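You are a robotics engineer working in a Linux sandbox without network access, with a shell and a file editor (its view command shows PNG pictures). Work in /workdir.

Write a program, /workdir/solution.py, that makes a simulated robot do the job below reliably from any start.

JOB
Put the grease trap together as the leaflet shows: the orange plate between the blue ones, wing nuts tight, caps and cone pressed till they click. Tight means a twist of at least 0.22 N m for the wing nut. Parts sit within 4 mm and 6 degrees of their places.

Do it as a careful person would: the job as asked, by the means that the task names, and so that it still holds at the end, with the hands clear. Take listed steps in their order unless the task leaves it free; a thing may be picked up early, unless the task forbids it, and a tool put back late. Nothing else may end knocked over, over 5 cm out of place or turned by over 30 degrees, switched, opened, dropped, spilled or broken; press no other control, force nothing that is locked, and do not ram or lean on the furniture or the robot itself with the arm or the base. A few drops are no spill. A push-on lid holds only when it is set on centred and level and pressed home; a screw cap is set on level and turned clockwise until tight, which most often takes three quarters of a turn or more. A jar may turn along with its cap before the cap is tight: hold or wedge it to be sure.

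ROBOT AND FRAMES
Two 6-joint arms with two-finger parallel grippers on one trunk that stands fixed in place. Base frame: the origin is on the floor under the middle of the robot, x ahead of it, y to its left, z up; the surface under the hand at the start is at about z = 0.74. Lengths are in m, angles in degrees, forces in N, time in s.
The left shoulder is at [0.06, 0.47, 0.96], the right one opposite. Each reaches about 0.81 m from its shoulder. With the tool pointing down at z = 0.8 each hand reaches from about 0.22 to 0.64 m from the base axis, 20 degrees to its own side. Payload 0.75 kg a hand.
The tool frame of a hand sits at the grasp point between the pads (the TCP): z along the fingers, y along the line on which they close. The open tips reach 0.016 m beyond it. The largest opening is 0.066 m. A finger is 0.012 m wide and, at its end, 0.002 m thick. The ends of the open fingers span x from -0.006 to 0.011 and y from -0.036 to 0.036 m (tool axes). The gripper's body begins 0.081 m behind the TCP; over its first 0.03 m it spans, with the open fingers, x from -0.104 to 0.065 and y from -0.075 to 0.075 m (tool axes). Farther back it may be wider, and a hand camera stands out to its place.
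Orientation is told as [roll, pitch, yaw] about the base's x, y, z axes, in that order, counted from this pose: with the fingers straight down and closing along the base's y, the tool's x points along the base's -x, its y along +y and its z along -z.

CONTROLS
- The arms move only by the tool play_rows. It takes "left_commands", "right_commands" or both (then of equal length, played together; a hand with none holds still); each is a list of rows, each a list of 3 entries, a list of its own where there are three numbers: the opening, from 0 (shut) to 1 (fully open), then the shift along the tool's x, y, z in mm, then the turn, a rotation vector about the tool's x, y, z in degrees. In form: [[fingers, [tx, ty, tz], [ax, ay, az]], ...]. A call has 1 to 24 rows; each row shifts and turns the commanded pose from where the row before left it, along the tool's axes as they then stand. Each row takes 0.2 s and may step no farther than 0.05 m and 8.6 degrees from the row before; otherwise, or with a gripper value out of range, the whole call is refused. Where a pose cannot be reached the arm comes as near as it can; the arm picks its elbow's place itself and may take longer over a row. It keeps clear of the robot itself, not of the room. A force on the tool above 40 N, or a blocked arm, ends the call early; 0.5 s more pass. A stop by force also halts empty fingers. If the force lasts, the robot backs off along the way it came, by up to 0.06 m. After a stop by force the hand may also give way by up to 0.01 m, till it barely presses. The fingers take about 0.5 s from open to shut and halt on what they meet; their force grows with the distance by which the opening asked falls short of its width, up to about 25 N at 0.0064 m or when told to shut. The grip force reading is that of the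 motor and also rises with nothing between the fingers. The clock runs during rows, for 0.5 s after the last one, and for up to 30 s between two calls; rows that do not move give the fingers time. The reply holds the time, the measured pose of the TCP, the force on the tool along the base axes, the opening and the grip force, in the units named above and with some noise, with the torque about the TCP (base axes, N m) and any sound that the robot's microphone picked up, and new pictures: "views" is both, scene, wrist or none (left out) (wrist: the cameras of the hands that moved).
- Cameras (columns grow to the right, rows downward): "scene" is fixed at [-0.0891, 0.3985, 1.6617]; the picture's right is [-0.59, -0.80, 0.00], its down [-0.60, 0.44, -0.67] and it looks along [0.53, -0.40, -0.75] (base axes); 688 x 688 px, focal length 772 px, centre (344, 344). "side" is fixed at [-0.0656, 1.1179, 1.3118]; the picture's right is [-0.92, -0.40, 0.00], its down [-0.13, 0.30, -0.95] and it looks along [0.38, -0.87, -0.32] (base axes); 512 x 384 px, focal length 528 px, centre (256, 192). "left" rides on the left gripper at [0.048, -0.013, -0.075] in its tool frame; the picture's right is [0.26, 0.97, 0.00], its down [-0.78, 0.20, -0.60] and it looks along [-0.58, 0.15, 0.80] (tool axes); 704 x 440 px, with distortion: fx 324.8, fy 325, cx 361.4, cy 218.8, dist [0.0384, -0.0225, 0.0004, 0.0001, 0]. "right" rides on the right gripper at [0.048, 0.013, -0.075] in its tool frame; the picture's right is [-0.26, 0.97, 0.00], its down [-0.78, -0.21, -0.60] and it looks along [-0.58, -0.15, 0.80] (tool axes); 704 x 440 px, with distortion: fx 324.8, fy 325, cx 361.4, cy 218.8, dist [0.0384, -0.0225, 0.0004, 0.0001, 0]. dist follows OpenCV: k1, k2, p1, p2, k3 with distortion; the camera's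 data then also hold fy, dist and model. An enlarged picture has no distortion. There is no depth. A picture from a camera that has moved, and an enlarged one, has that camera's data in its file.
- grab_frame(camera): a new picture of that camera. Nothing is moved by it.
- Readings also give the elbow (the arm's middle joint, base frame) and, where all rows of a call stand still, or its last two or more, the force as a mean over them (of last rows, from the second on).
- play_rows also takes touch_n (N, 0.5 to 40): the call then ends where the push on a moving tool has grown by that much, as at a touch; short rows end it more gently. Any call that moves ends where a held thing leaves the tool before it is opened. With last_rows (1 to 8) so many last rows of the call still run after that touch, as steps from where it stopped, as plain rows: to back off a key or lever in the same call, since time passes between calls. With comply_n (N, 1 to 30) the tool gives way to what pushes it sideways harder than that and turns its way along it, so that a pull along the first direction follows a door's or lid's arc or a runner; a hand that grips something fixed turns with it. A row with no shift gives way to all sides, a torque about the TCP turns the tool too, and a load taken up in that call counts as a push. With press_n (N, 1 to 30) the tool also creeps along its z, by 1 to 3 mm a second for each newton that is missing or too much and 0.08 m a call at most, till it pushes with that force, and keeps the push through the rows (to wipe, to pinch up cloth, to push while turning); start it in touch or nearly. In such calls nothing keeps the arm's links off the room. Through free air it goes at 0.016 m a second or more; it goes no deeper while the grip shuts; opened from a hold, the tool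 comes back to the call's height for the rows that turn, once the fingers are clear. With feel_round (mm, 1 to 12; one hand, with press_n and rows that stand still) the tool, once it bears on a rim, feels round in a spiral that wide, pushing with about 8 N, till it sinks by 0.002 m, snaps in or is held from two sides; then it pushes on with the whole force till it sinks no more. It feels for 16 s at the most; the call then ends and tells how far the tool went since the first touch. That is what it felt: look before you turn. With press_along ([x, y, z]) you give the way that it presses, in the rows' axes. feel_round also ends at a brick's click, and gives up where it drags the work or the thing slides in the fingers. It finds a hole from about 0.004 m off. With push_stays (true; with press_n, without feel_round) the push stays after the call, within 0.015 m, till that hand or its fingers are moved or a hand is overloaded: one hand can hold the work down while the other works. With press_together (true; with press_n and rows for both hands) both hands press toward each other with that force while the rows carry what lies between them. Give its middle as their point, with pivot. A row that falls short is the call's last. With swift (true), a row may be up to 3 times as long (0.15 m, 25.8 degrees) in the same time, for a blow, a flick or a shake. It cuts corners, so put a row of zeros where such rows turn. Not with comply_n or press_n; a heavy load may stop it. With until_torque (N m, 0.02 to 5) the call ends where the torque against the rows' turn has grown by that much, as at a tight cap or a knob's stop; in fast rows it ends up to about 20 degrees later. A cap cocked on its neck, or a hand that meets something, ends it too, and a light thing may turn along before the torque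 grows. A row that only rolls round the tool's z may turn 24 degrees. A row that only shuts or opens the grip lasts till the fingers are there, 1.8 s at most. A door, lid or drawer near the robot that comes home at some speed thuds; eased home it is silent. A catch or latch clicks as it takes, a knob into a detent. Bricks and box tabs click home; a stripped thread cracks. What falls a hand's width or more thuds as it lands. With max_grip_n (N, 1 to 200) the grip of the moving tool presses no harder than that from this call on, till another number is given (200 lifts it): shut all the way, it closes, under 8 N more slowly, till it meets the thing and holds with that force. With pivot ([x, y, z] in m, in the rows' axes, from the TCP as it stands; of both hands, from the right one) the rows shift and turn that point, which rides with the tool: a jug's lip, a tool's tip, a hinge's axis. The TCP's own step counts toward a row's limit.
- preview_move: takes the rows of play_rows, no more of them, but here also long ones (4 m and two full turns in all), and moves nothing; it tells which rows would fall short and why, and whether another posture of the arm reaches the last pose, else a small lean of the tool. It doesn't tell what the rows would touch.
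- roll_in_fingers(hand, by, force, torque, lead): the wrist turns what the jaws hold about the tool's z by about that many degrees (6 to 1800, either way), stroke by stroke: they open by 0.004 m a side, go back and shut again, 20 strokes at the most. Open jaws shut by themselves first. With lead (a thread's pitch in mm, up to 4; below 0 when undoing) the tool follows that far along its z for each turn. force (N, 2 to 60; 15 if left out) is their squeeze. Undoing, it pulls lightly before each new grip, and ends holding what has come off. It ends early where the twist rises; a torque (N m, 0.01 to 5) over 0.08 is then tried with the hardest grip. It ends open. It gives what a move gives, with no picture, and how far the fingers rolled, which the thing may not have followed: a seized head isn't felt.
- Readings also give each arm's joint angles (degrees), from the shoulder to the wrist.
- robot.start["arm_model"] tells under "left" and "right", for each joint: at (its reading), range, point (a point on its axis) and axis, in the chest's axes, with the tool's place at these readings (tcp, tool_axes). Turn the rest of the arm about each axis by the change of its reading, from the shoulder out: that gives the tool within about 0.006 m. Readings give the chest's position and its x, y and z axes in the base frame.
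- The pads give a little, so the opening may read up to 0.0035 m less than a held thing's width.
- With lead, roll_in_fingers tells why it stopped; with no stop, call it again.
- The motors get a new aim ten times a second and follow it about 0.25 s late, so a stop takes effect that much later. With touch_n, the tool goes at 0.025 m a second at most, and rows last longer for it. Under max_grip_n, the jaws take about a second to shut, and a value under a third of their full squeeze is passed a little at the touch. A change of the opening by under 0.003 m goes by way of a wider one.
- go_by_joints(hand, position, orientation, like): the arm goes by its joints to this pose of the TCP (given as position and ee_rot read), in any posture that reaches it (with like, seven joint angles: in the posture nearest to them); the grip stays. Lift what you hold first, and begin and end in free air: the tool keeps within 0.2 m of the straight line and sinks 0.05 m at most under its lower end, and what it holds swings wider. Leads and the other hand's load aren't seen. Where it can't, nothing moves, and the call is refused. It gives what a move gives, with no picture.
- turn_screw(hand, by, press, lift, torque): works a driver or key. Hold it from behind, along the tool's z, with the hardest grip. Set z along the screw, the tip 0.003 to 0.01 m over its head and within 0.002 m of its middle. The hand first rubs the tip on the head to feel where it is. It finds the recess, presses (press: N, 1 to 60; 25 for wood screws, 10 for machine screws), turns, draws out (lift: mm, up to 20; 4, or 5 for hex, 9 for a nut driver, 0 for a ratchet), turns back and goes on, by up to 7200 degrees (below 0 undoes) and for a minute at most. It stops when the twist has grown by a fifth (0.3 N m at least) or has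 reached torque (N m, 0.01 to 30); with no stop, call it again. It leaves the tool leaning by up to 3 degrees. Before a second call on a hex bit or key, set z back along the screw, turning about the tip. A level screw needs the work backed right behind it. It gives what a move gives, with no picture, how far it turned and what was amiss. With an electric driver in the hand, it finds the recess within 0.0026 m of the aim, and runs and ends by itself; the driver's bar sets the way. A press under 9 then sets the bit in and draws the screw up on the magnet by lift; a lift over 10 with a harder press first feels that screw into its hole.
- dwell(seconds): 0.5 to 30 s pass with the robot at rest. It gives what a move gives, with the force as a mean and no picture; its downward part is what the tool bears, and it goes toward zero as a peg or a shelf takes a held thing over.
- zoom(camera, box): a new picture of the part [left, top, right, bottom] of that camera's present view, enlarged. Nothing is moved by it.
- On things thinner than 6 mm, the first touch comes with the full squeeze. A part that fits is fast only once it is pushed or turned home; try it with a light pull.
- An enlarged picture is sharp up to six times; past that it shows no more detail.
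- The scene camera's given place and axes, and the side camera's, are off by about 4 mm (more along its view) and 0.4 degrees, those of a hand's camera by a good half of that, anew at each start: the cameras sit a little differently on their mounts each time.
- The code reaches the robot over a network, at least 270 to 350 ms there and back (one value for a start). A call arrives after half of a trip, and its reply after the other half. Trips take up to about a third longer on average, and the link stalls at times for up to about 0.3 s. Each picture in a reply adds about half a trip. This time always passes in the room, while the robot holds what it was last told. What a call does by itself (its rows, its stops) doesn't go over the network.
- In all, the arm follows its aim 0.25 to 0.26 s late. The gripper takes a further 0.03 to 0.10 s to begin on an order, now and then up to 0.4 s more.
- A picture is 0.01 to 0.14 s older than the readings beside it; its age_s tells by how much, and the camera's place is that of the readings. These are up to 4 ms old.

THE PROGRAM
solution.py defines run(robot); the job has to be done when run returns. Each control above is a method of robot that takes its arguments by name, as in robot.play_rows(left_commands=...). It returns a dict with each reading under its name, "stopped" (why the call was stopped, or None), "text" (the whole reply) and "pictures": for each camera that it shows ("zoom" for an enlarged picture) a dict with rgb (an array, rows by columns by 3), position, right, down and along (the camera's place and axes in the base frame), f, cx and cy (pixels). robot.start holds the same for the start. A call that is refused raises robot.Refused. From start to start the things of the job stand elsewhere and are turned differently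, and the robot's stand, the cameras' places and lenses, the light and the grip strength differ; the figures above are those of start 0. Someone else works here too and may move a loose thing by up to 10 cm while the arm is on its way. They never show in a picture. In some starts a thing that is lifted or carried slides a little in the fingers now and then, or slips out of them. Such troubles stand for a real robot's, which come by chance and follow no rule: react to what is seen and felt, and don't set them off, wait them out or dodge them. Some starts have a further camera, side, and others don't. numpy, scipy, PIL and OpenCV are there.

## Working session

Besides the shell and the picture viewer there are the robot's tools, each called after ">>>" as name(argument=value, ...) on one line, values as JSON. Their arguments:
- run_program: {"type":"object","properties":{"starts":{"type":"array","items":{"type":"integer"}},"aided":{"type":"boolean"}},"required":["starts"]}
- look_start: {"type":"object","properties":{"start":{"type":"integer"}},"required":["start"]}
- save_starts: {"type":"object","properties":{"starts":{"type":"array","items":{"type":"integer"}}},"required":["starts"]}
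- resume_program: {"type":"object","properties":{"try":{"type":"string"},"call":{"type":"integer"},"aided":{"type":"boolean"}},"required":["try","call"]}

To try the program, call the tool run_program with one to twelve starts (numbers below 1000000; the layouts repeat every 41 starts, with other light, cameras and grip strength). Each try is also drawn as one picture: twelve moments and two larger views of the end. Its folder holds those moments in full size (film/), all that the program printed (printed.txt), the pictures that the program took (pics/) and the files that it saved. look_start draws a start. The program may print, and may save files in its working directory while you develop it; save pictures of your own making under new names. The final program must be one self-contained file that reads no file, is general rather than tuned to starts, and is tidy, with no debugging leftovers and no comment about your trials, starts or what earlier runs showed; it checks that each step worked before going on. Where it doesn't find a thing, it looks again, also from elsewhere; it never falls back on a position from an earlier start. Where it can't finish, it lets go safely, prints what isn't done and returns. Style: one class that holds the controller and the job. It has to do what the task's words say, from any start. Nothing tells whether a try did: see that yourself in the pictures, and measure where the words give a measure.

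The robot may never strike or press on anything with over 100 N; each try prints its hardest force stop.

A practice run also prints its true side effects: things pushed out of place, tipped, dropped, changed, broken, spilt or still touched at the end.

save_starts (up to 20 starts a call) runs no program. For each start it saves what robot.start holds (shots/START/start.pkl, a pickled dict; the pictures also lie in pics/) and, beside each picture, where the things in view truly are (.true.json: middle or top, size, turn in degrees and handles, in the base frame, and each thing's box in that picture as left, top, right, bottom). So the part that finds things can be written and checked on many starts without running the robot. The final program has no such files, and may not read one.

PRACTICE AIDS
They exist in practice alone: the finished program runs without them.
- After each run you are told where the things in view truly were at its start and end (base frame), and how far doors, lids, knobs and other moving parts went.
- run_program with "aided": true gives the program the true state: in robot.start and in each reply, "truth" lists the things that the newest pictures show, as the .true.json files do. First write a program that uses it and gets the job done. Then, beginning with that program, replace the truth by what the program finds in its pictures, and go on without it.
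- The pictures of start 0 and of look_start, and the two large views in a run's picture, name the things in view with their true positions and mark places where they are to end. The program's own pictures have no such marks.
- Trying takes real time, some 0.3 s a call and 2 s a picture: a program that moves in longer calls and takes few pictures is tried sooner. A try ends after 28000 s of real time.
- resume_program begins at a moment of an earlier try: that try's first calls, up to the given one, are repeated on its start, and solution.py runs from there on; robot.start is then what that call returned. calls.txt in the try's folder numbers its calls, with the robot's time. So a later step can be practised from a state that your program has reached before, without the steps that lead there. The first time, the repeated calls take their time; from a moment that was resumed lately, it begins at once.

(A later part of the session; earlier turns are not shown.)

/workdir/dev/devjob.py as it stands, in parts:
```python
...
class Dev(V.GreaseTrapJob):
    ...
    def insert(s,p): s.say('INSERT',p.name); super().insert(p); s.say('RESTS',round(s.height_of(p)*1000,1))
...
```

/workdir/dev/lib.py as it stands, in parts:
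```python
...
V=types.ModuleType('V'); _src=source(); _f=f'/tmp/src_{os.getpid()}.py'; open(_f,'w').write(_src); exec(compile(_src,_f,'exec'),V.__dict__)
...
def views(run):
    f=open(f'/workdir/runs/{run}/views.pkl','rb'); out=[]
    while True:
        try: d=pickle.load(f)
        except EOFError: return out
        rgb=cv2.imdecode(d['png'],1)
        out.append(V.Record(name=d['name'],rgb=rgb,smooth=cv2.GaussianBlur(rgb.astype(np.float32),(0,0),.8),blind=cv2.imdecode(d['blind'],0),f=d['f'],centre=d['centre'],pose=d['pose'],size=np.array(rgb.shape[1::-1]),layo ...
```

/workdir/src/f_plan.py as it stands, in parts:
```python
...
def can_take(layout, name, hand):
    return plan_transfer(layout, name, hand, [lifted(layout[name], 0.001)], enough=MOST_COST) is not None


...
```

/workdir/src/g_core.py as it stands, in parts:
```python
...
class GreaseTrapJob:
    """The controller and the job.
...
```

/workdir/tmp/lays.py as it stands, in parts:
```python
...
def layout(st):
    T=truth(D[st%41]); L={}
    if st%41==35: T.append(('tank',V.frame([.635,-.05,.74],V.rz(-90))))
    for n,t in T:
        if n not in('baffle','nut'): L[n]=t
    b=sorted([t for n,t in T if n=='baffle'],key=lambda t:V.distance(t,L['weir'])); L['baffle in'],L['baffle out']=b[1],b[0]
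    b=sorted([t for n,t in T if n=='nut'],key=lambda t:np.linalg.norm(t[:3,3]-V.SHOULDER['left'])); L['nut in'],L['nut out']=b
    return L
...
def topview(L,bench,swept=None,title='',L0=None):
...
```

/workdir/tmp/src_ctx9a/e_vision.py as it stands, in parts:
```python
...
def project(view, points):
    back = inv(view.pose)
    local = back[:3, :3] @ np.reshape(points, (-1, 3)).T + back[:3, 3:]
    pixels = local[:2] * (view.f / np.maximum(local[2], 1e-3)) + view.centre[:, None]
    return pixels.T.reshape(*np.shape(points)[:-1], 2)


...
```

View /workdir/tmp/m.jpg

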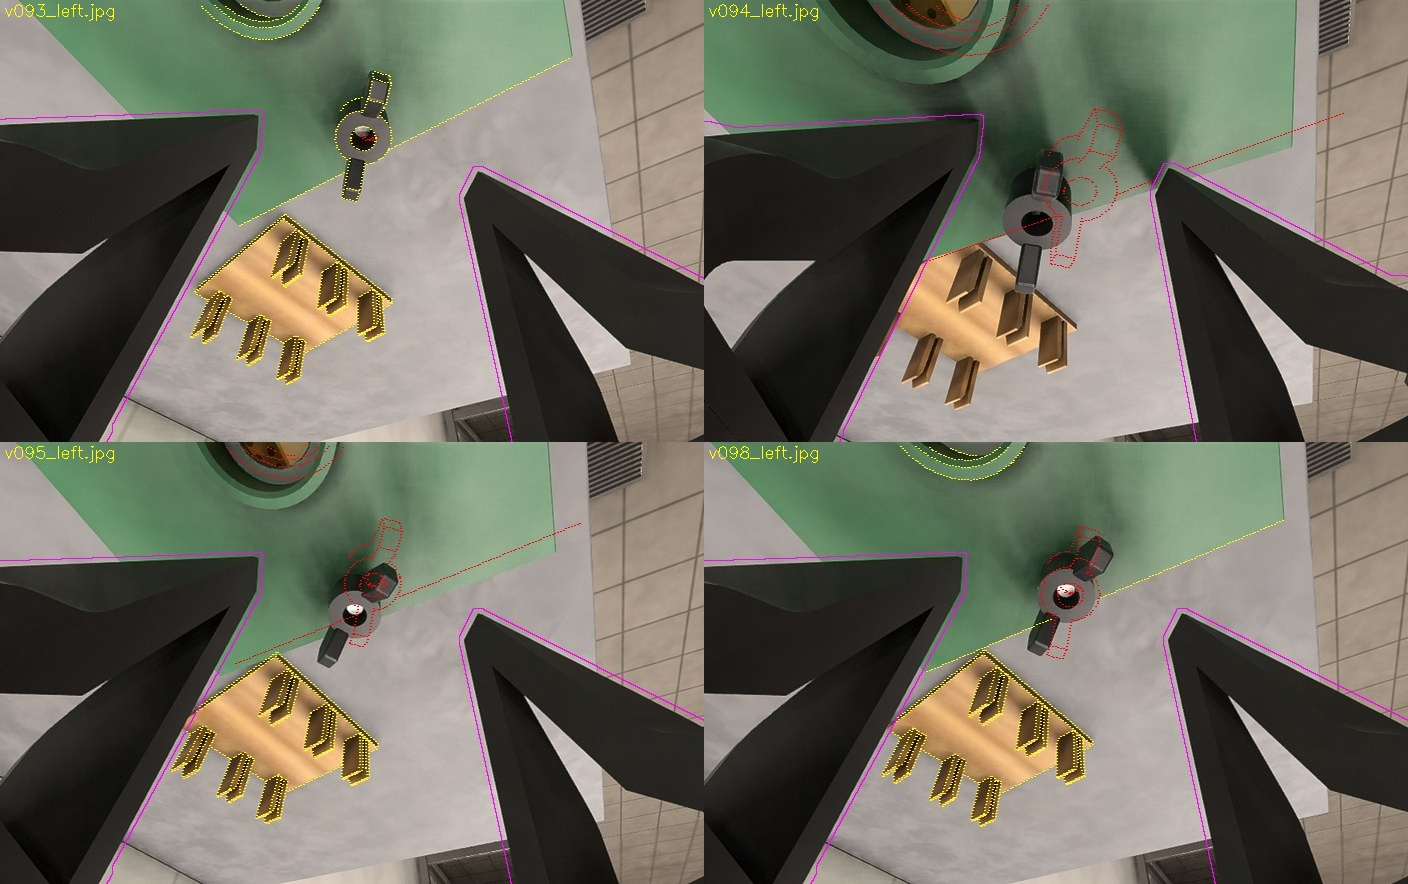

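```bash
cd /workdir && cat > tmp/cp.py <<'EOF'
import sys; sys.path.insert(0,'/workdir/dev'); sys.path.insert(0,'/workdir/tmp')
from lib import *
import lays
def load(f):
    J=V.GreaseTrapJob.__new__(V.GreaseTrapJob); J.__dict__.update(pickle.load(open(glob.glob('/workdir/runs/'+f+'*.pkl')[0],'rb'))); return J
EOF
cat > tmp/e1.py <<'EOF'
from cp import *
J=load('034_start62/cp_155_'); L=J.layout(); print(J.bench)
cv2.imwrite('/workdir/tmp/m.jpg',cv2.resize(lays.topview(L,J.bench,J.way.swept),None,fx=1.6,fy=1.6))
print([h for h in V.HANDS if V.can_take(L,'cone',h)])
for f in sorted(glob.glob('/workdir/runs/034*/cp_*.pkl'))[::3]:
    d=pickle.load(open(f,'rb')); print(f[-30:],[d['arms'][h].bias.round(2).tolist() for h in V.HANDS])
EOF
OMP_NUM_THREADS=1 python tmp/e1.py
```

```text
[[ 0.31 -0.55]
 [ 0.66  0.7 ]]
['left', 'right']
rt62/cp_128_t317.4_setback.pkl [[0.05, -1.22, -0.03, 0.06, -0.13, 0.11], [-0.22, -0.49, -0.64, -0.04, -0.01, -0.16]]
rt62/cp_161_t427.1_setback.pkl [[-0.05, -1.64, 0.48, 0.17, -0.73, 0.07], [-0.22, -0.49, -0.64, -0.04, -0.01, -0.16]]
rt62/cp_164_t465.3_setback.pkl [[-0.05, -1.64, 0.48, 0.17, -0.73, 0.07], [-0.22, -0.49, -0.64, -0.04, -0.01, -0.16]]
rt62/cp_167_t503.0_setback.pkl [[-0.05, -1.64, 0.48, 0.17, -0.73, 0.07], [-0.22, -0.49, -0.64, -0.04, -0.01, -0.16]]
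rt62/cp_170_t543.5_setback.pkl [[-0.05, -1.64, 0.48, 0.17, -0.73, 0.07], [-0.22, -0.49, -0.64, -0.04, -0.01, -0.16]]
rt62/cp_173_t581.6_setback.pkl [[-0.05, -1.64, 0.48, 0.17, -0.73, 0.07], [-0.22, -0.49, -0.64, -0.04, -0.01, -0.16]]
start63/cp_121_t304.5_haul.pkl [[-0.13, -0.5, -0.35, 0.08, 0.09, -0.19], [-0.08, -0.87, -0.5, -0.1, 0.01, -0.11]]
63/cp_234_t506.5_baffle_in.pkl [[0.05, -1.24, -0.68, -0.17, 0.22, 0.2], [-0.16, -0.83, -0.42, 0.15, -0.22, -0.18]]
start63/cp_323_t651.1_weir.pkl [[0.07, -1.19, -1.15, 0.2, 0.57, 0.07], [-0.16, -0.83, -0.42, 0.15, -0.22, -0.18]]
_start63/cp_417_t841.6_lid.pkl [[0.14, -0.74, -0.45, 0.09, 0.31, 0.15], [-0.03, -1.16, -0.76, 0.2, 0.2, 0.04]]
_476_t981.2_tighten_nut_in.pkl [[0.06, -1.1, -0.58, 0.03, 0.03, -0.12], [-0.17, -0.8, -0.5, 0.17, 0.01, -0.38]]
t63/cp_491_t1025.4_setback.pkl [[0.12, -0.81, -0.44, 0.01, 0.06, 0.26], [-0.17, -0.8, -0.5, 0.17, 0.01, -0.38]]
82_t1255.0_tighten_nut_out.pkl [[0.15, -0.69, -0.24, -0.05, -0.0, 0.27], [0.03, -1.13, -0.49, 0.04, 0.09, 0.01]]
tart63/cp_695_t1532.8_vent.pkl [[0.15, -0.69, -0.24, -0.05, -0.0, 0.27], [0.03, -1.01, -0.96, -0.28, 0.4, -0.26]]
```

View /workdir/tmp/m.jpg

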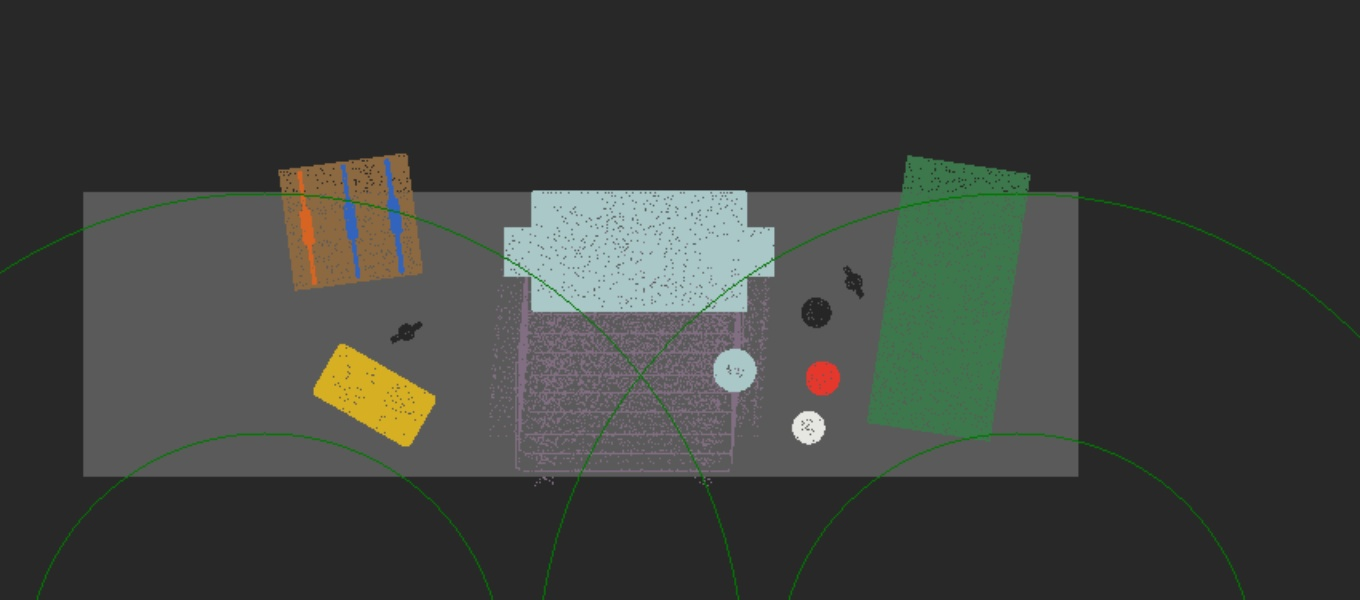

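```bash
cd /workdir && cat src/e_where.py; sed -n '1,/surveyed/p' runs/034_start62/log.txt | grep picture | tail -2
```

```text
# ---------------------------------------------------------------- searching a picture

WORK_AREA = np.array([[0.18, -0.85], [0.9, 0.75]])
FIND_ERROR = spread([0.007, 0.007, 0.00015], [0.05, 0.05, 6])
THINGS = ("tank", "rack", "lid", "basket", "baffle in", "baffle out", "weir", "cone", "cap", "pipe", "vent",
          "nut in", "nut out")
UPRIGHT = np.eye(4)
FALL_ERROR = spread([0.007, 0.007, 0.006], 8)
PERIODS = {"tank": 360, "rack": 360, "lid": 180, "basket": 180, "baffle": 180, "weir": 180, "nut": 180}
PLATE_TUMBLES = ((87.5, 0), (65, 0), (40, 0), (18, 0))
TUMBLES = {"baffle": PLATE_TUMBLES, "weir": PLATE_TUMBLES, "basket": ((90, 0), (35, 0), (0, 25)),
           "lid": ((0, 0), (18, 0), (0, 22), (0, 48)), "pipe": ((86.5, 0), (180, 0)), "cone": ((77, 0), (180, 0)),
           "cap": ((90, 0), (180, 0)), "vent": ((90, 0), (180, 0)), "nut": ((0, 90), (0, 139), (0, 180))}
LOOKOUTS = {hand: [frame([x, y * SIDE[hand], 0.99], attitude(azimuth * SIDE[hand], -10))
                   for x, y, azimuth in ((0.33, 0.12, -25), (0.33, 0.42, 0), (0.48, 0.25, -60))] for hand in HANDS}


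def sort_of(name):
    return name.split()[0]


def shape_of(name):
    return SHAPES[sort_of(name)]


def tumbled(name):
    """The ways in which a fallen part may lie on the bench, the one on its side first."""
    rests = [frame(axes=rx(roll) @ ry(pitch)) for pitch, roll in TUMBLES[sort_of(name)]]
    clouds = [apply(rest, shape_of(name).points) for rest in rests]
    return [shifted(rest, -np.r_[(points.min(0) + points.max(0))[:2] / 2, points[:, 2].min()])
            for rest, points in zip(rests, clouds)]


def box_round(shape, pose, margin=0.01):
    return apply(pose, corners(*np.c_[shape.low - margin, shape.high + margin] * 1000))


def lookout_for(hand, point):
    """A pose from which a hand's camera sees a point from close by."""
    azimuth = math.degrees(math.atan2(*(point - SHOULDER[hand])[1::-1]))
    at = np.r_[point[:2], max(point[2] + 0.11, 0.9)] - rz(azimuth) @ [0.06, 0, 0]
    return drawn_in(hand, frame(at, attitude(azimuth)), 0.58)


def area_grid(area, step, height=BENCH):
    spots = np.mgrid[area[0, 0]:area[1, 0]:step, area[0, 1]:area[1, 1]:step].reshape(2, -1).T
    return np.c_[spots, np.full(len(spots), height)]


def sample(view, table, points, layer=None):
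    """What a table over the picture's pixels holds at these points; its frame stands for all outside."""
    pixels = project(view, points)
    column, row = (np.clip(pixels[..., k] + 0.5, 0, view.size[k] - 1).astype(np.int32) for k in (0, 1))
    return table[row, column] if layer is None else table[layer, row, column]


def unseen(view):
    mask = np.ones(view.blind.shape, bool)
    mask[2:-2, 2:-2] = view.blind[2:-2, 2:-2] > 0
    return mask


def paint_tables(view, paints):
    """How well each pixel suits each of these paints, judged against the colour of the bench."""
    colour = colours(view.smooth)
    spots = area_grid(np.array([[0.3, -0.55], [0.7, 0.55]]), 0.01)
    bench = sample(view, colour, spots)[~sample(view, unseen(view), spots)]
    bench = bench[np.linalg.norm(bench[:, 1:], axis=1) < 0.25]
    colour = colour - (np.median(bench, 0) if len(bench) > 20 else colours(PAINTS[NOTHING]))
    tables = np.zeros((len(PAINTS), *view.blind.shape), np.float32)
    for paint in paints:
        light, *tint = colours(PAINTS[paint]) - colours(PAINTS[NOTHING])
        depth = np.linalg.norm(tint)
        share = np.clip(colour[..., 1:] @ tint / (depth ** 2 + 1e-6), 0.55, 1.5)[..., None]
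        table = np.exp(-np.sum((colour[..., 1:] - share * tint) ** 2, -1) / (0.09 + 0.15 * depth) ** 2)
        if depth < 0.2 and abs(light) > 0.3:
            table *= np.clip(colour[..., 0] / (0.35 * light) * 0.8 + 0.2, 0, 1)
        tables[paint] = np.where(unseen(view), 0.4, table)
    return tables


def likeness(view, tables, shape, pose, others):
    """How well the picture's colours suit a shape where the other things leave it in sight."""
    pixels = project(view, apply(pose, shape.middle + 0.9 * (shape.cloud[::len(shape.cloud) // 150 + 1] - shape.middle)))
    pixels = pixels[((pixels > 0) & (pixels < view.size - 1)).all(1)]
    hit = cast(view, [(shape, pose), *others], pixels)
    column, row = pixels[hit.body == 0].astype(int).T
    return tables[hit.paint[hit.body == 0], row, column].sum() / (len(row) + 10)


def edge_tables(view, tolerance):
    """For eight directions, how much of an edge runs across each within so many pixels of each pixel."""
    colour = colours(view.smooth).astype(np.float32)
    gx, gy = (cv2.Sobel(colour, cv2.CV_32F, *order, scale=0.25) for order in ((1, 0), (0, 1)))
    difference_, product = np.sum(gx * gx - gy * gy, -1), np.sum(2 * gx * gy, -1)
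    power = np.hypot(difference_, product)
    steepness, angle = np.sqrt(power), np.arctan2(product, difference_)
    ridge = steepness > 0.75 * cv2.dilate(steepness, np.ones((3, 3)))
    strength = ridge * power / (power + 0.06 ** 2)
    disc = cv2.getStructuringElement(cv2.MORPH_ELLIPSE, (2 * tolerance + 1,) * 2)
    tables = np.array([cv2.GaussianBlur(cv2.dilate(strength * np.maximum(np.cos(angle - k * np.pi / 4), 0) ** 2, disc),
                                        (0, 0), 0.4 * tolerance) for k in range(8)])
    return np.where(unseen(view), 0.2, tables - 0.35 * np.roll(tables, 4, 0)).astype(np.float32)


def template(shape, pose, eye, edges=70, patches=24):
    """Edge points with their directions and surface points with their paints, as seen from an eye on the x axis."""
    middle = apply(pose, shape.middle)
    along = (middle - eye) / np.linalg.norm(middle - eye)
    view = Record(pose=frame(eye, np.c_[[0, 1, 0], np.cross(along, [0, 1, 0]), along]), centre=np.full(2, 150.0),
                  f=min(np.linalg.norm(middle - eye) * 230 / np.linalg.norm(shape.high - shape.low), 3000),
                  size=np.full(2, 300), blind=np.zeros((300, 300), np.uint8))
    line = contour(view, shape, pose, count=150)
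    pick = np.linspace(0, len(line.at) - 1, edges).astype(int)
    tangent = np.diff(apply(pose, shape.points)[line.ends[pick]], axis=1)[:, 0]
    pixels = np.random.default_rng(0).uniform(30, 270, (400, 2))
    hit = cast(view, [(shape, pose)], pixels)
    rarity = 1 / np.sqrt(np.bincount(hit.paint)[hit.paint])
    chosen = np.argsort(-(hit.body == 0).astype(float) * rarity * np.linspace(1, 0, len(pixels)))[:patches]
    chosen = chosen[hit.body[chosen] == 0]
    rays = np.c_[(pixels[chosen] - view.centre) / view.f, np.ones(len(chosen))]
    return Record(at=line.at[pick], tangent=tangent / np.linalg.norm(tangent, axis=1, keepdims=True),
                  patches=apply(view.pose, rays * hit.depth[chosen, None]), paints=hit.paint[chosen])


def search(view, shape, period, area, rest, count=3):
    """The likeliest poses of a shape that lies on the bench as `rest` says and repeats every `period` degrees."""
    radius = np.linalg.norm(apply(rest, shape.points)[:, :2], axis=1).max()
    step = float(np.clip(0.09 * radius, 0.003, 0.011))
    spots = area_grid(area, step)
    spots = spots[~sample(view, unseen(view), spots + apply(rest, shape.middle) * [0, 0, 1])]
    if not len(spots):
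        return []
    toward = view.pose[:3, 3] - spots
    span = np.hypot(toward[:, 0], toward[:, 1])
    depth = np.median(toward @ -view.pose[:3, 2])
    paints = paint_tables(view, np.unique(shape.paints))
    edges = edge_tables(view, max(int(0.75 * step * view.f / depth), 1))
    facing = (toward[:, 0] + 1j * toward[:, 1]) / span

    def placed(points, which):
        flat = facing[which, None] * (points[:, 0] + 1j * points[:, 1])
        return np.stack([spots[which, :1] + flat.real, spots[which, 1:2] + flat.imag, spots[which, 2:] + points[:, 2]], -1)

    def colour_score(pattern, which, every):
        return sample(view, paints, placed(pattern.patches[::every], which), pattern.paints[::every]).mean(1)

    def edge_score(pattern, which, every):
        at = placed(pattern.at[::every], which)
        run = project(view, placed((pattern.at + 0.002 * pattern.tangent)[::every], which)) - project(view, at)
        return sample(view, edges, at, np.rint(np.arctan2(run[..., 0], -run[..., 1]) * 8 / np.pi).astype(int) % 8).mean(1)

    found = []
    slope = np.arctan2(toward[:, 2], span)
    bands = (slope - slope.min()) // 0.45
    for band in np.unique(bands):
        within = np.flatnonzero(bands == band)
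        eye = np.array([np.median(span[within]), 0, toward[0, 2]])
        for turn in np.linspace(0, period, max(int(math.radians(period) * radius / step / 1.5), 1), endpoint=False):
            pattern = template(shape, frame(axes=rz(turn)) @ rest, eye)
            which = within[colour_score(pattern, within, 5) > 0.3]
            which = which[np.argsort(-edge_score(pattern, which, 6))[:40 + len(which) // 12]]
            score = colour_score(pattern, which, 1) * edge_score(pattern, which, 1)
            found += [(score[k], which[k], turn) for k in np.argsort(-score)[:60] if score[k] > 0.15]
    best = []
    for score, k, turn in sorted(found, reverse=True):
        pose = frame(spots[k], rz(np.degrees(np.angle(facing[k])) + turn)) @ rest
        if len(best) < count and all(distance(pose, other.pose) > 0.6 * radius for other in best):
            best.append(Record(pose=pose, score=score))
    return best


def bench_edge(view, area, axis, sense):
    """How far the bench is seen to go on beyond one side of an area that is known to lie on it."""
    colour, hidden = colours(view.smooth), unseen(view)
    line = np.full((80, 3), BENCH)
    line[:, 1 - axis] = np.linspace(*area[:, 1 - axis], len(line))
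    half = 0.004 * np.eye(3)[axis]
    for edge in area[int(sense > 0), axis] + sense * np.arange(0, 0.3, 0.003):
        line[:, axis] = edge
        shown = ~(sample(view, hidden, line - half) | sample(view, hidden, line + half))
        change = sample(view, colour, line[shown] + half) - sample(view, colour, line[shown] - half)
        if shown.sum() < 12 or np.linalg.norm(np.median(change, 0)) > 0.08:
            break
    return edge
[20 t22 r108] picture v014_scene.jpg
[21 t22 r111] picture v015_scene.jpg
```

```bash
cd /workdir && cat src/e_vision.py src/c_mesh.py; cat dev/lib.py
```

```text
# ---------------------------------------------------------------- pictures

SIGHT_ERROR, SHAPE_ERROR = spread(0.0002, 0.1), 0.00015


def view_of(picture):
    """A picture without distortion, as log colours, with its camera's pose and lens."""
    axes = np.column_stack([picture["right"], picture["down"], picture["along"]])
    rgb = np.ascontiguousarray(picture["rgb"])
    return Record(rgb=rgb, smooth=cv2.GaussianBlur(rgb.astype(np.float32), (0, 0), 0.8),
                  pose=frame(picture["position"], Rotation.from_matrix(axes).as_matrix()),
                  f=float(picture["f"]), centre=np.array([picture["cx"], picture["cy"]]) - 0.5,
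                  size=np.array(rgb.shape[1::-1]), blind=np.zeros(rgb.shape[:2], np.uint8))


def project(view, points):
    back = inv(view.pose)
    local = back[:3, :3] @ np.reshape(points, (-1, 3)).T + back[:3, 3:]
    pixels = local[:2] * (view.f / np.maximum(local[2], 1e-3)) + view.centre[:, None]
    return pixels.T.reshape(*np.shape(points)[:-1], 2)


def blot(view, pieces, margin):
    """Marks as blind what lies behind convex pieces, given by their corners."""
    cover = np.zeros_like(view.blind)
    for corners in pieces:
        depth = apply(inv(view.pose), corners)[:, 2] - 0.004
        i, j = np.nonzero((depth[:, None] > 0) & (depth <= 0))
        cuts = corners[i] + (corners[j] - corners[i]) * (depth[i] / (depth[i] - depth[j]))[:, None]
        if depth.max() > 0:
            pixels = np.clip(project(view, np.vstack([corners[depth > 0], cuts])), -3e4, 3e4)
            cv2.fillConvexPoly(cover, cv2.convexHull(np.rint(pixels).astype(np.int32)), 1)
    view.blind |= cv2.dilate(cover, np.ones((2 * margin + 1,) * 2, np.uint8))


def ground(view, pixel, height):
    """Where the ray through a pixel meets a level plane."""
    ray = view.pose[:3, :3] @ np.r_[(np.asarray(pixel) - view.centre) / view.f, 1]
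    return view.pose[:3, 3] + ray * (height - view.pose[2, 3]) / min(ray[2], -1e-3)


def cast(view, bodies, pixels):
    """Depth, paint, normal and body of the first surface behind each pixel."""
    rays = np.c_[(pixels - view.centre) / view.f, np.ones(len(pixels))].astype(np.float32)
    hit = Record(depth=np.full(len(rays), np.inf), paint=np.full(len(rays), NOTHING),
                 normal=np.zeros((len(rays), 3)), body=np.full(len(rays), -1))
    for number, (shape, pose) in enumerate(bodies):
        T = inv(view.pose) @ pose
        points = apply(T, shape.points)
        near = np.arange(len(rays))
        if points[:, 2].min() > 0:
            flat = points[:, :2] / points[:, 2:]
            near = near[((rays[:, :2] >= flat.min(0)) & (rays[:, :2] <= flat.max(0))).all(1)]
        if not len(near):
            continue
        corner = points[shape.faces]
        sides = np.cross(corner, np.roll(corner, -1, 1))
        volume = np.sum(sides[:, 0] * corner[:, 2], 1)
        front = np.flatnonzero(volume < 0)
        sides = sides[front]
        planes = sides.astype(np.float32)
        inside = rays[near] @ planes[:, 0].T <= 0
        inside &= rays[near] @ planes[:, 1].T <= 0
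        i, j = np.nonzero(inside)
        i = near[i]
        third = np.sum(rays[i] * planes[j, 2], 1) <= 0
        i, j = i[third], j[third]
        depth = volume[front[j]] / np.minimum(np.sum(rays[i] * sides[j].sum(1), 1), -1e-15)
        order = np.argsort(-depth)
        order = order[depth[order] < hit.depth[i[order]]]
        i, face = i[order], front[j[order]]
        hit.depth[i], hit.paint[i], hit.body[i] = depth[order], shape.paints[face], number
        hit.normal[i] = shape.normals[face] @ T[:3, :3].T
    return hit


def contour(view, shape, pose, others=(), count=500):
    """Points on the edges of a shape that the view shows, with the paint on either side."""
    points = apply(pose, shape.points)
    eye = view.pose[:3, 3]
    normals = shape.normals @ pose[:3, :3].T
    facing = np.sum(normals * (eye - points[shape.faces[:, 0]]), 1) > 0
    one, two = facing[shape.beside].T
    depth = (points - eye) @ view.pose[:3, 2]
    edges = np.flatnonzero(((one != two) | (one & shape.sharp)) & (depth[shape.ends].min(1) > 0.01))
    a, b = (project(view, points[shape.ends[edges, k]]) for k in (0, 1))
    length = np.linalg.norm(b - a, axis=1) + 1e-9
    shown = length * ((np.maximum(a, b) > 0) & (np.minimum(a, b) < view.size)).all(1)
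    total = np.cumsum(shown)
    marks = np.arange(1.0, total[-1] if len(total) else 0, max(3.0, np.minimum(shown, 700).sum() / (2 * count)))
    k = np.searchsorted(total, marks)
    share = (total[k] - marks) / length[k]
    ends = shape.ends[edges[k]]
    share = share / depth[ends[:, 1]] / (share / depth[ends[:, 1]] + (1 - share) / depth[ends[:, 0]])
    at = points[ends[:, 0]] + share[:, None] * (points[ends[:, 1]] - points[ends[:, 0]])
    pixel, across = project(view, at), (b - a)[k, ::-1] * [1, -1] / length[k, None]
    within = np.flatnonzero(((pixel > 4) & (pixel < view.size - 5)).all(1))
    within = within[view.blind[tuple(pixel[within].astype(int).T[::-1])] == 0]
    at, pixel, across, ends, share = (v[within] for v in (at, pixel, across, ends, share))
    hit = cast(view, [(shape, pose), *others], np.vstack([pixel - 0.6 * across, pixel + 0.6 * across]))
    n, own = len(at), (at - eye) @ view.pose[:3, 2]
    depth, paint, body = hit.depth.reshape(2, n), hit.paint.reshape(2, n), hit.body.reshape(2, n)
    slack = 0.0005 + 4 * own / view.f
    seen = (depth > own - slack).all(0) & (body == 0).any(0)
    flush = ((np.sum(hit.normal[:n] * hit.normal[n:], 1) > 0.9) & (paint[0] == paint[1])
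             & (depth < own + 3 * slack).all(0))
    keep = seen & ~flush
    return Record(at=at[keep], pixel=pixel[keep], across=across[keep], paint=paint[:, keep],
                  ends=ends[keep], share=share[keep], noise=np.hypot(0.6, SHAPE_ERROR * view.f / own[keep]))


def colours(rgb):
    """Log brightness and two log colour ratios."""
    r, g, b = np.moveaxis(np.log(np.asarray(rgb, np.float32) + 12), -1, 0)
    return np.stack([np.log(np.sum(rgb, -1) / 3 + 12), (r - g) * 0.707, (r + g - 2 * b) * 0.408], -1)


def crossings(view, line, reach):
    """For each contour point, the offsets (px) and merits of the picture's edges that cross its normal."""
    steps = np.arange(-reach - 2, reach + 3, dtype=np.float32)
    along = line.across[:, ::-1] * [1, -1]
    rgb = 0
    for side in (-2, 0, 2):
        grid = (line.pixel + side * along)[:, None] + steps[None, :, None] * line.across[:, None]
        rgb = rgb + cv2.remap(view.smooth, grid.astype(np.float32), None, cv2.INTER_LINEAR,
                              borderMode=cv2.BORDER_REPLICATE) / 3
    slope, level = rgb[:, 2:] - rgb[:, :-2], (rgb[:, 2:] + rgb[:, :-2]) / 2
    change = colours(level + slope / 2) - colours(level - slope / 2)
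    expected = colours(PAINTS[line.paint[1]]) - colours(PAINTS[line.paint[0]])
    hue = np.linalg.norm(expected[:, 1:], axis=1)[:, None]
    tint = np.maximum(np.einsum("nlc,nc->nl", change[..., 1:], expected[:, 1:]) / (hue + 1e-6), 0)
    light = change[..., 0]
    grey = np.where(np.abs(expected[:, :1]) > 0.45, np.maximum(light * np.sign(expected[:, :1]), 0), np.abs(light))
    strength = np.where(hue > 0.25, tint + np.minimum(np.abs(light), 3 * tint), grey)
    steepness = np.linalg.norm(slope, axis=2)
    low, mid, high = steepness[:, :-2], steepness[:, 1:-1], steepness[:, 2:]
    merit = np.where((mid > low) & (mid >= high), strength[:, 1:-1], 0)
    grid = (line.pixel[:, None] + steps[None, 2:-2, None] * line.across[:, None]).astype(np.float32)
    merit[cv2.remap(view.blind, grid, None, cv2.INTER_NEAREST) > 0] = 0
    offset = steps[2:-2] + np.clip((high - low) / (2 * (2 * mid - low - high) + 1e-9), -0.5, 0.5)
    merit = merit ** 2 / (merit ** 2 + np.where(hue > 0.25, 0.15, 0.07) ** 2)
    return offset, merit


def leverage(view, line, pivot):
    """Pixels that each contour point moves along its normal for a shift and turn about the pivot."""
    local = apply(inv(view.pose), line.at)
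    pull = np.c_[line.across, -np.sum(line.across * local[:, :2], 1) / local[:, 2]] * view.f / local[:, 2:]
    pull = pull @ view.pose[:3, :3].T
    return np.c_[pull, np.cross(line.at - pivot, pull)]


def scatter_search(gain, merit, start, width):
    """The best of many trial steps, drawn ever closer round the leading ones."""
    random = np.random.default_rng(0)
    pick = np.linspace(0, len(gain) - 1, min(len(gain), 350)).astype(int)
    gain, reach = gain[pick], merit.shape[1] // 2
    trials = random.standard_normal((2500, len(start))) * width
    trials[0] = 0
    scale = max(np.sqrt(np.mean(np.sum(gain ** 2, 1))) * width, 1.0)
    shape = np.linalg.cholesky(np.linalg.inv(gain.T @ gain / len(gain) + np.eye(len(start)) * (scale / width) ** 2 / 9))
    for blur in np.geomspace(max(scale / 5, 1.5), 1.2, 5):
        span = int(2.5 * blur)
        table = np.zeros((len(pick), 2 * (reach + span) + 3), np.float32)
        for k in range(-span, span + 1):
            part = table[:, 1 + span + k:1 + span + k + merit.shape[1]]
            np.maximum(part, merit[pick] * math.exp(-0.5 * (k / blur) ** 2), out=part)
        column = np.clip(np.rint(trials @ gain.T).astype(int) + reach + span + 1, 0, table.shape[1] - 1)
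        score = table[np.arange(len(pick)), column].mean(1) - 0.004 * np.sum((start + trials) ** 2, 1)
        best = trials[np.argsort(-score)[:40]]
        trials = np.vstack([best, np.repeat(best, 30, 0) + random.standard_normal((1200, len(start))) @ shape.T * blur * 0.7])
    return best[0]


def fit(views, shape, guess, root, others=(), pivot=None, rounds=3):
    """The pose near `guess` at which the shape's edges lie on those of the pictures.

    `root` is the root of the guess's covariance about the pivot. The result holds the pose, the share
    of edge points that found an edge (match), their number, and what the pictures tell (information).
    """
    pivot = guess[:3, 3] if pivot is None else pivot
    root = root[:, np.abs(root).sum(0) > 0]
    z = np.zeros(root.shape[1])
    result = Record(pose=guess, match=0.0, count=0, information=np.zeros((6, 6)), step=np.zeros(6))
    for stage in range(rounds):
        pose = twist(root @ z, pivot) @ guess
        lines = [(v, contour(v, shape, pose, others)) for v in views]
        lines = [(v, line) for v, line in lines if len(line.at)]
        if sum(len(line.at) for _, line in lines) < 12:
            return result
        lever = np.vstack([leverage(v, line, pivot + root[:3] @ z) for v, line in lines])
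        gain = lever @ root
        width = 1.0 if stage == 0 else 0.25
        search = stage < rounds - 1
        reach = int(np.clip(2.6 * width * np.sqrt(np.mean(np.sum(gain ** 2, 1))), 6, 110)) if search else 6
        offset, merit = (np.vstack(v) for v in zip(*[crossings(v, line, reach) for v, line in lines]))
        step = scatter_search(gain, merit, z, width) if search else np.zeros_like(z)
        rows, noise = np.arange(len(gain)), np.concatenate([line.noise for _, line in lines])
        for blur in (2.0, 1.6, 1.3, 1.1, 1.0, 1.0):
            miss = offset - (gain @ step)[:, None]
            vote = merit * np.exp(-0.5 * (miss / (2.1 * noise[:, None] * blur)) ** 2)
            best = vote.argmax(1)
            weight = vote[rows, best] / (noise ** 2 * max(1.0, len(gain) / 100))
            normal = gain.T * weight @ gain + np.eye(len(z))
            step = step + np.linalg.solve(normal, gain.T @ (weight * miss[rows, best]) - (z + step))
        z = z + step
        result = Record(pose=twist(root @ z, pivot) @ guess, match=float(vote[rows, best].mean()), count=len(gain),
                        information=lever.T * weight @ lever, step=root @ z)
    return result

# ---------------------------------------------------------------- meshes (given in mm)

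def loft(rings, paint):
    """A closed solid through rings of points that run anticlockwise about the way they are stacked."""
    rings = np.array(rings, float) / 1000
    m, n = rings.shape[:2]
    faces = []
    for i in range(m - 1):
        for j in range(n):
            a, b = i * n + j, i * n + (j + 1) % n
            faces += [(a, b, b + n), (a, b + n, a + n)]
    top = (m - 1) * n
    for j in range(1, n - 1):
        faces += [(0, j + 1, j), (top, top + j, top + j + 1)]
    return rings.reshape(-1, 3), np.array(faces), paint


def prism(outline, axis, low, high, paint):
    """A convex outline over the two axes that follow `axis`, drawn out along it."""
    outline = np.array(outline, float)
    if cv2.contourArea(outline.astype(np.float32), True) < 0:
        outline = outline[::-1]
    rings = [np.roll(np.c_[np.full(len(outline), h), outline], axis, 1) for h in sorted((low, high))]
    return loft(rings, paint)


def slab(x, y, z, paint):
    return prism([(x[0], y[0]), (x[1], y[0]), (x[1], y[1]), (x[0], y[1])], 2, *z, paint)


def lathe(profile, paint, x=0.0, sides=32):
    """A round solid about an upright axis; the (radius, height) profile runs up outside, down inside."""
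    a = np.arange(sides) * 2 * np.pi / sides
    return loft([np.c_[x + r * np.cos(a), r * np.sin(a), np.full(sides, z)] for r, z in profile], paint)


def tub(profile, paint):
    """A box with round corners through (half length, half width, corner radius, height) rings."""
    a = np.radians(np.repeat([0, 90, 180, 270], 4) + np.tile([0, 30, 60, 90], 4))
    sx, sy = np.repeat([1, -1, -1, 1], 4), np.repeat([1, 1, -1, -1], 4)
    return loft([np.c_[sx * (x - r) + r * np.cos(a), sy * (y - r) + r * np.sin(a), np.full(16, z)]
                 for x, y, r, z in profile], paint)


def rounded(x, y, corner, z, radius, angles):
    """Rings for a tub's edge that is rounded about this height, at angles counted up from the outside."""
    return [(x - inset, y - inset, max(corner - inset, 0.1), z + radius * math.sin(a))
            for a in np.radians(angles) for inset in [radius * (1 - math.cos(a))]]


def block(x, y, z, radius, paint):
    """A box with round edges."""
    return tub(rounded(x, y, radius, z[0] + radius, radius, (-90, -60, -30, 0))
               + rounded(x, y, radius, z[1] - radius, radius, (0, 30, 60, 90)), paint)


def surface(points, faces, step):
    """Points spread over triangles, about `step` apart."""
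    corner = points[faces]
    area = np.linalg.norm(np.cross(corner[:, 1] - corner[:, 0], corner[:, 2] - corner[:, 0]), axis=1) / 2
    corner = np.repeat(corner, (4 * area / step ** 2).astype(int) + 2, 0)
    shares = np.random.default_rng(0).dirichlet([0.7] * 3, len(corner))
    cloud = np.vstack([points, np.einsum("nk,nkc->nc", shares, corner)])
    return cloud[np.unique(np.rint(cloud / step).astype(int) @ [1, 2000, 2000 ** 2], return_index=True)[1]]


def mesh(*solids):
    """Joins solids, and lists their edges with the two faces that meet in each."""
    starts = np.cumsum([0] + [len(s[0]) for s in solids])
    points = np.vstack([s[0] for s in solids])
    faces = np.vstack([s[1] + k for s, k in zip(solids, starts)])
    paints = np.concatenate([np.full(len(s[1]), s[2]) for s in solids])
    corner = points[faces]
    normals = np.cross(corner[:, 1] - corner[:, 0], corner[:, 2] - corner[:, 0])
    normals /= np.linalg.norm(normals, axis=1, keepdims=True) + 1e-15
    ends = np.sort(np.stack([faces, np.roll(faces, -1, 1)], 2).reshape(-1, 2), 1)
    order = np.lexsort(ends.T)
    ends, beside = ends[order][::2], (order // 3).reshape(-1, 2)
    bend = np.sum(normals[beside[:, 0]] * normals[beside[:, 1]], 1)
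    real = bend < 0.9999
    return Record(points=points, faces=faces, paints=paints, normals=normals,
                  ends=ends[real], beside=beside[real], sharp=bend[real] < 0.8,
                  low=points.min(0), high=points.max(0), middle=(points.min(0) + points.max(0)) / 2,
                  radius=np.linalg.norm(points[:, :2], axis=1).max(),
                  cloud=surface(points, faces, 0.01), tree=cKDTree(surface(points, faces, 0.002)))

import sys,glob,types,pickle,json,time,os
import numpy as np, cv2
sys.path.insert(0,'/workdir/dev')
np.set_printoptions(precision=2,suppress=True,linewidth=170)
def source():
    parts=[open(f).read().strip('\n') for f in sorted(glob.glob('/workdir/src/*.py'))]
    return ''.join(('\n\n' if p[0]==' ' else '\n\n\n')+p for p in parts).lstrip('\n')+'\n'
V=types.ModuleType('V'); _src=source(); _f=f'/tmp/src_{os.getpid()}.py'; open(_f,'w').write(_src); exec(compile(_src,_f,'exec'),V.__dict__)
NAMES={'grease trap tank':'tank','trap lid':'lid','scrap basket':'basket','baffle plate':'baffle','weir plate':'weir','standpipe':'pipe','pipe cap':'cap','vent cap':'vent','inlet cone':'cone','wing nut':'nut','slotted drying block':'rack'}
def truth(things):
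    out=[(NAMES[t['name']],V.frame([*t['centre'][:2],t['foot_top_z'][0]],V.rz(t['yaw']))) for t in things if t['name'] in NAMES and NAMES[t['name']]!='rack']
    out=[(n,T) for k,(n,T) in enumerate(out) if not any(m==n and np.linalg.norm(U[:3,3]-T[:3,3])<.01 for m,U in out[:k])]
    b=[T for n,T in out if n=='baffle']
    if len(b)==2: out.append(('rack',V.shifted(b[0],[0,0,-.008])))
    return out
def draw(view,shape,T,others=(),im=None,col=(0,255,255),scale=1):
    if im is None: im=cv2.resize(view.rgb[:,:,::-1],None,fx=scale,fy=scale,interpolation=cv2.INTER_CUBIC)
    c=V.contour(view,shape,T,others,count=900)
    for p in c.pixel:
        x,y=np.rint((p+.5)*scale-.5).astype(int); im[y,x]=col
        if x+1<im.shape[1]: im[y,x+1]=col
    return im
def montage(ims,cols,out='/workdir/tmp/m.png',W=2000):
    h=max(i.shape[0] for i in ims); w=max(i.shape[1] for i in ims); rows=(len(ims)+cols-1)//cols
    M=np.zeros((rows*h,cols*w,3),np.uint8)
    for k,i in enumerate(ims):
        r,c=divmod(k,cols); M[r*h:r*h+i.shape[0],c*w:c*w+i.shape[1]]=i
    if M.shape[1]>W: s=W/M.shape[1]; M=cv2.resize(M,None,fx=s,fy=s,interpolation=cv2.INTER_AREA)
    cv2.imwrite(out,M)
def views(run):
    f=open(f'/workdir/runs/{run}/views.pkl','rb'); out=[]
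    while True:
        try: d=pickle.load(f)
        except EOFError: return out
        rgb=cv2.imdecode(d['png'],1)
        out.append(V.Record(name=d['name'],rgb=rgb,smooth=cv2.GaussianBlur(rgb.astype(np.float32),(0,0),.8),blind=cv2.imdecode(d['blind'],0),f=d['f'],centre=d['centre'],pose=d['pose'],size=np.array(rgb.shape[1::-1]),layout=d['layout'],fits=d['fits']))
```

```bash
cd /workdir && cat > tmp/e2.py <<'EOF'
from cp import *
J=load('034_start62/cp_22_'); v=[x for x in views('034_start62') if x.name.startswith('v015')][0]
im=cv2.imread('/workdir/runs/034_start62/v015_scene.jpg')
for B,c in ((J.bench,(0,0,255)),(np.array([[.295,-.7],[.9,.7]]),(0,255,0))):
    p=V.project(v,np.array([[B[0,0],B[0,1],.74],[B[1,0],B[0,1],.74],[B[1,0],B[1,1],.74],[B[0,0],B[1,1],.74]])).astype(int)
    cv2.polylines(im,[p],True,c)
cv2.imwrite('/workdir/tmp/m.jpg',cv2.resize(im,None,fx=1.4,fy=1.4))
for f in sorted(glob.glob('/workdir/runs/*/cp_*surveyed.pkl')):
    d=pickle.load(open(f,'rb')); t=d['bodies']['tank'].place[:2,3]; print(f[14:30],(d['bench']-t).round(3).tolist())
EOF
OMP_NUM_THREADS=1 python tmp/e2.py
```

```text
016_start1/cp_20 [[-0.282, -0.691], [0.075, 0.668]]
016_start2/cp_21 [[-0.28, -0.578], [0.075, 0.692]]
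019_start1/cp_20 [[-0.279, -0.694], [0.075, 0.668]]
019_start2/cp_21 [[-0.28, -0.579], [0.075, 0.692]]
031_start2/cp_21 [[-0.28, -0.579], [0.075, 0.693]]
031_start3/cp_38 [[-0.281, -0.693], [0.075, 0.662]]
032_start60/cp_2 [[-0.281, -0.445], [0.076, 0.548]]
032_start61/cp_2 [[-0.28, -0.65], [0.075, 0.697]]
034_start62/cp_2 [[-0.279, -0.548], [0.075, 0.694]]
034_start63/cp_2 [[-0.282, -0.697], [0.076, 0.736]]
```

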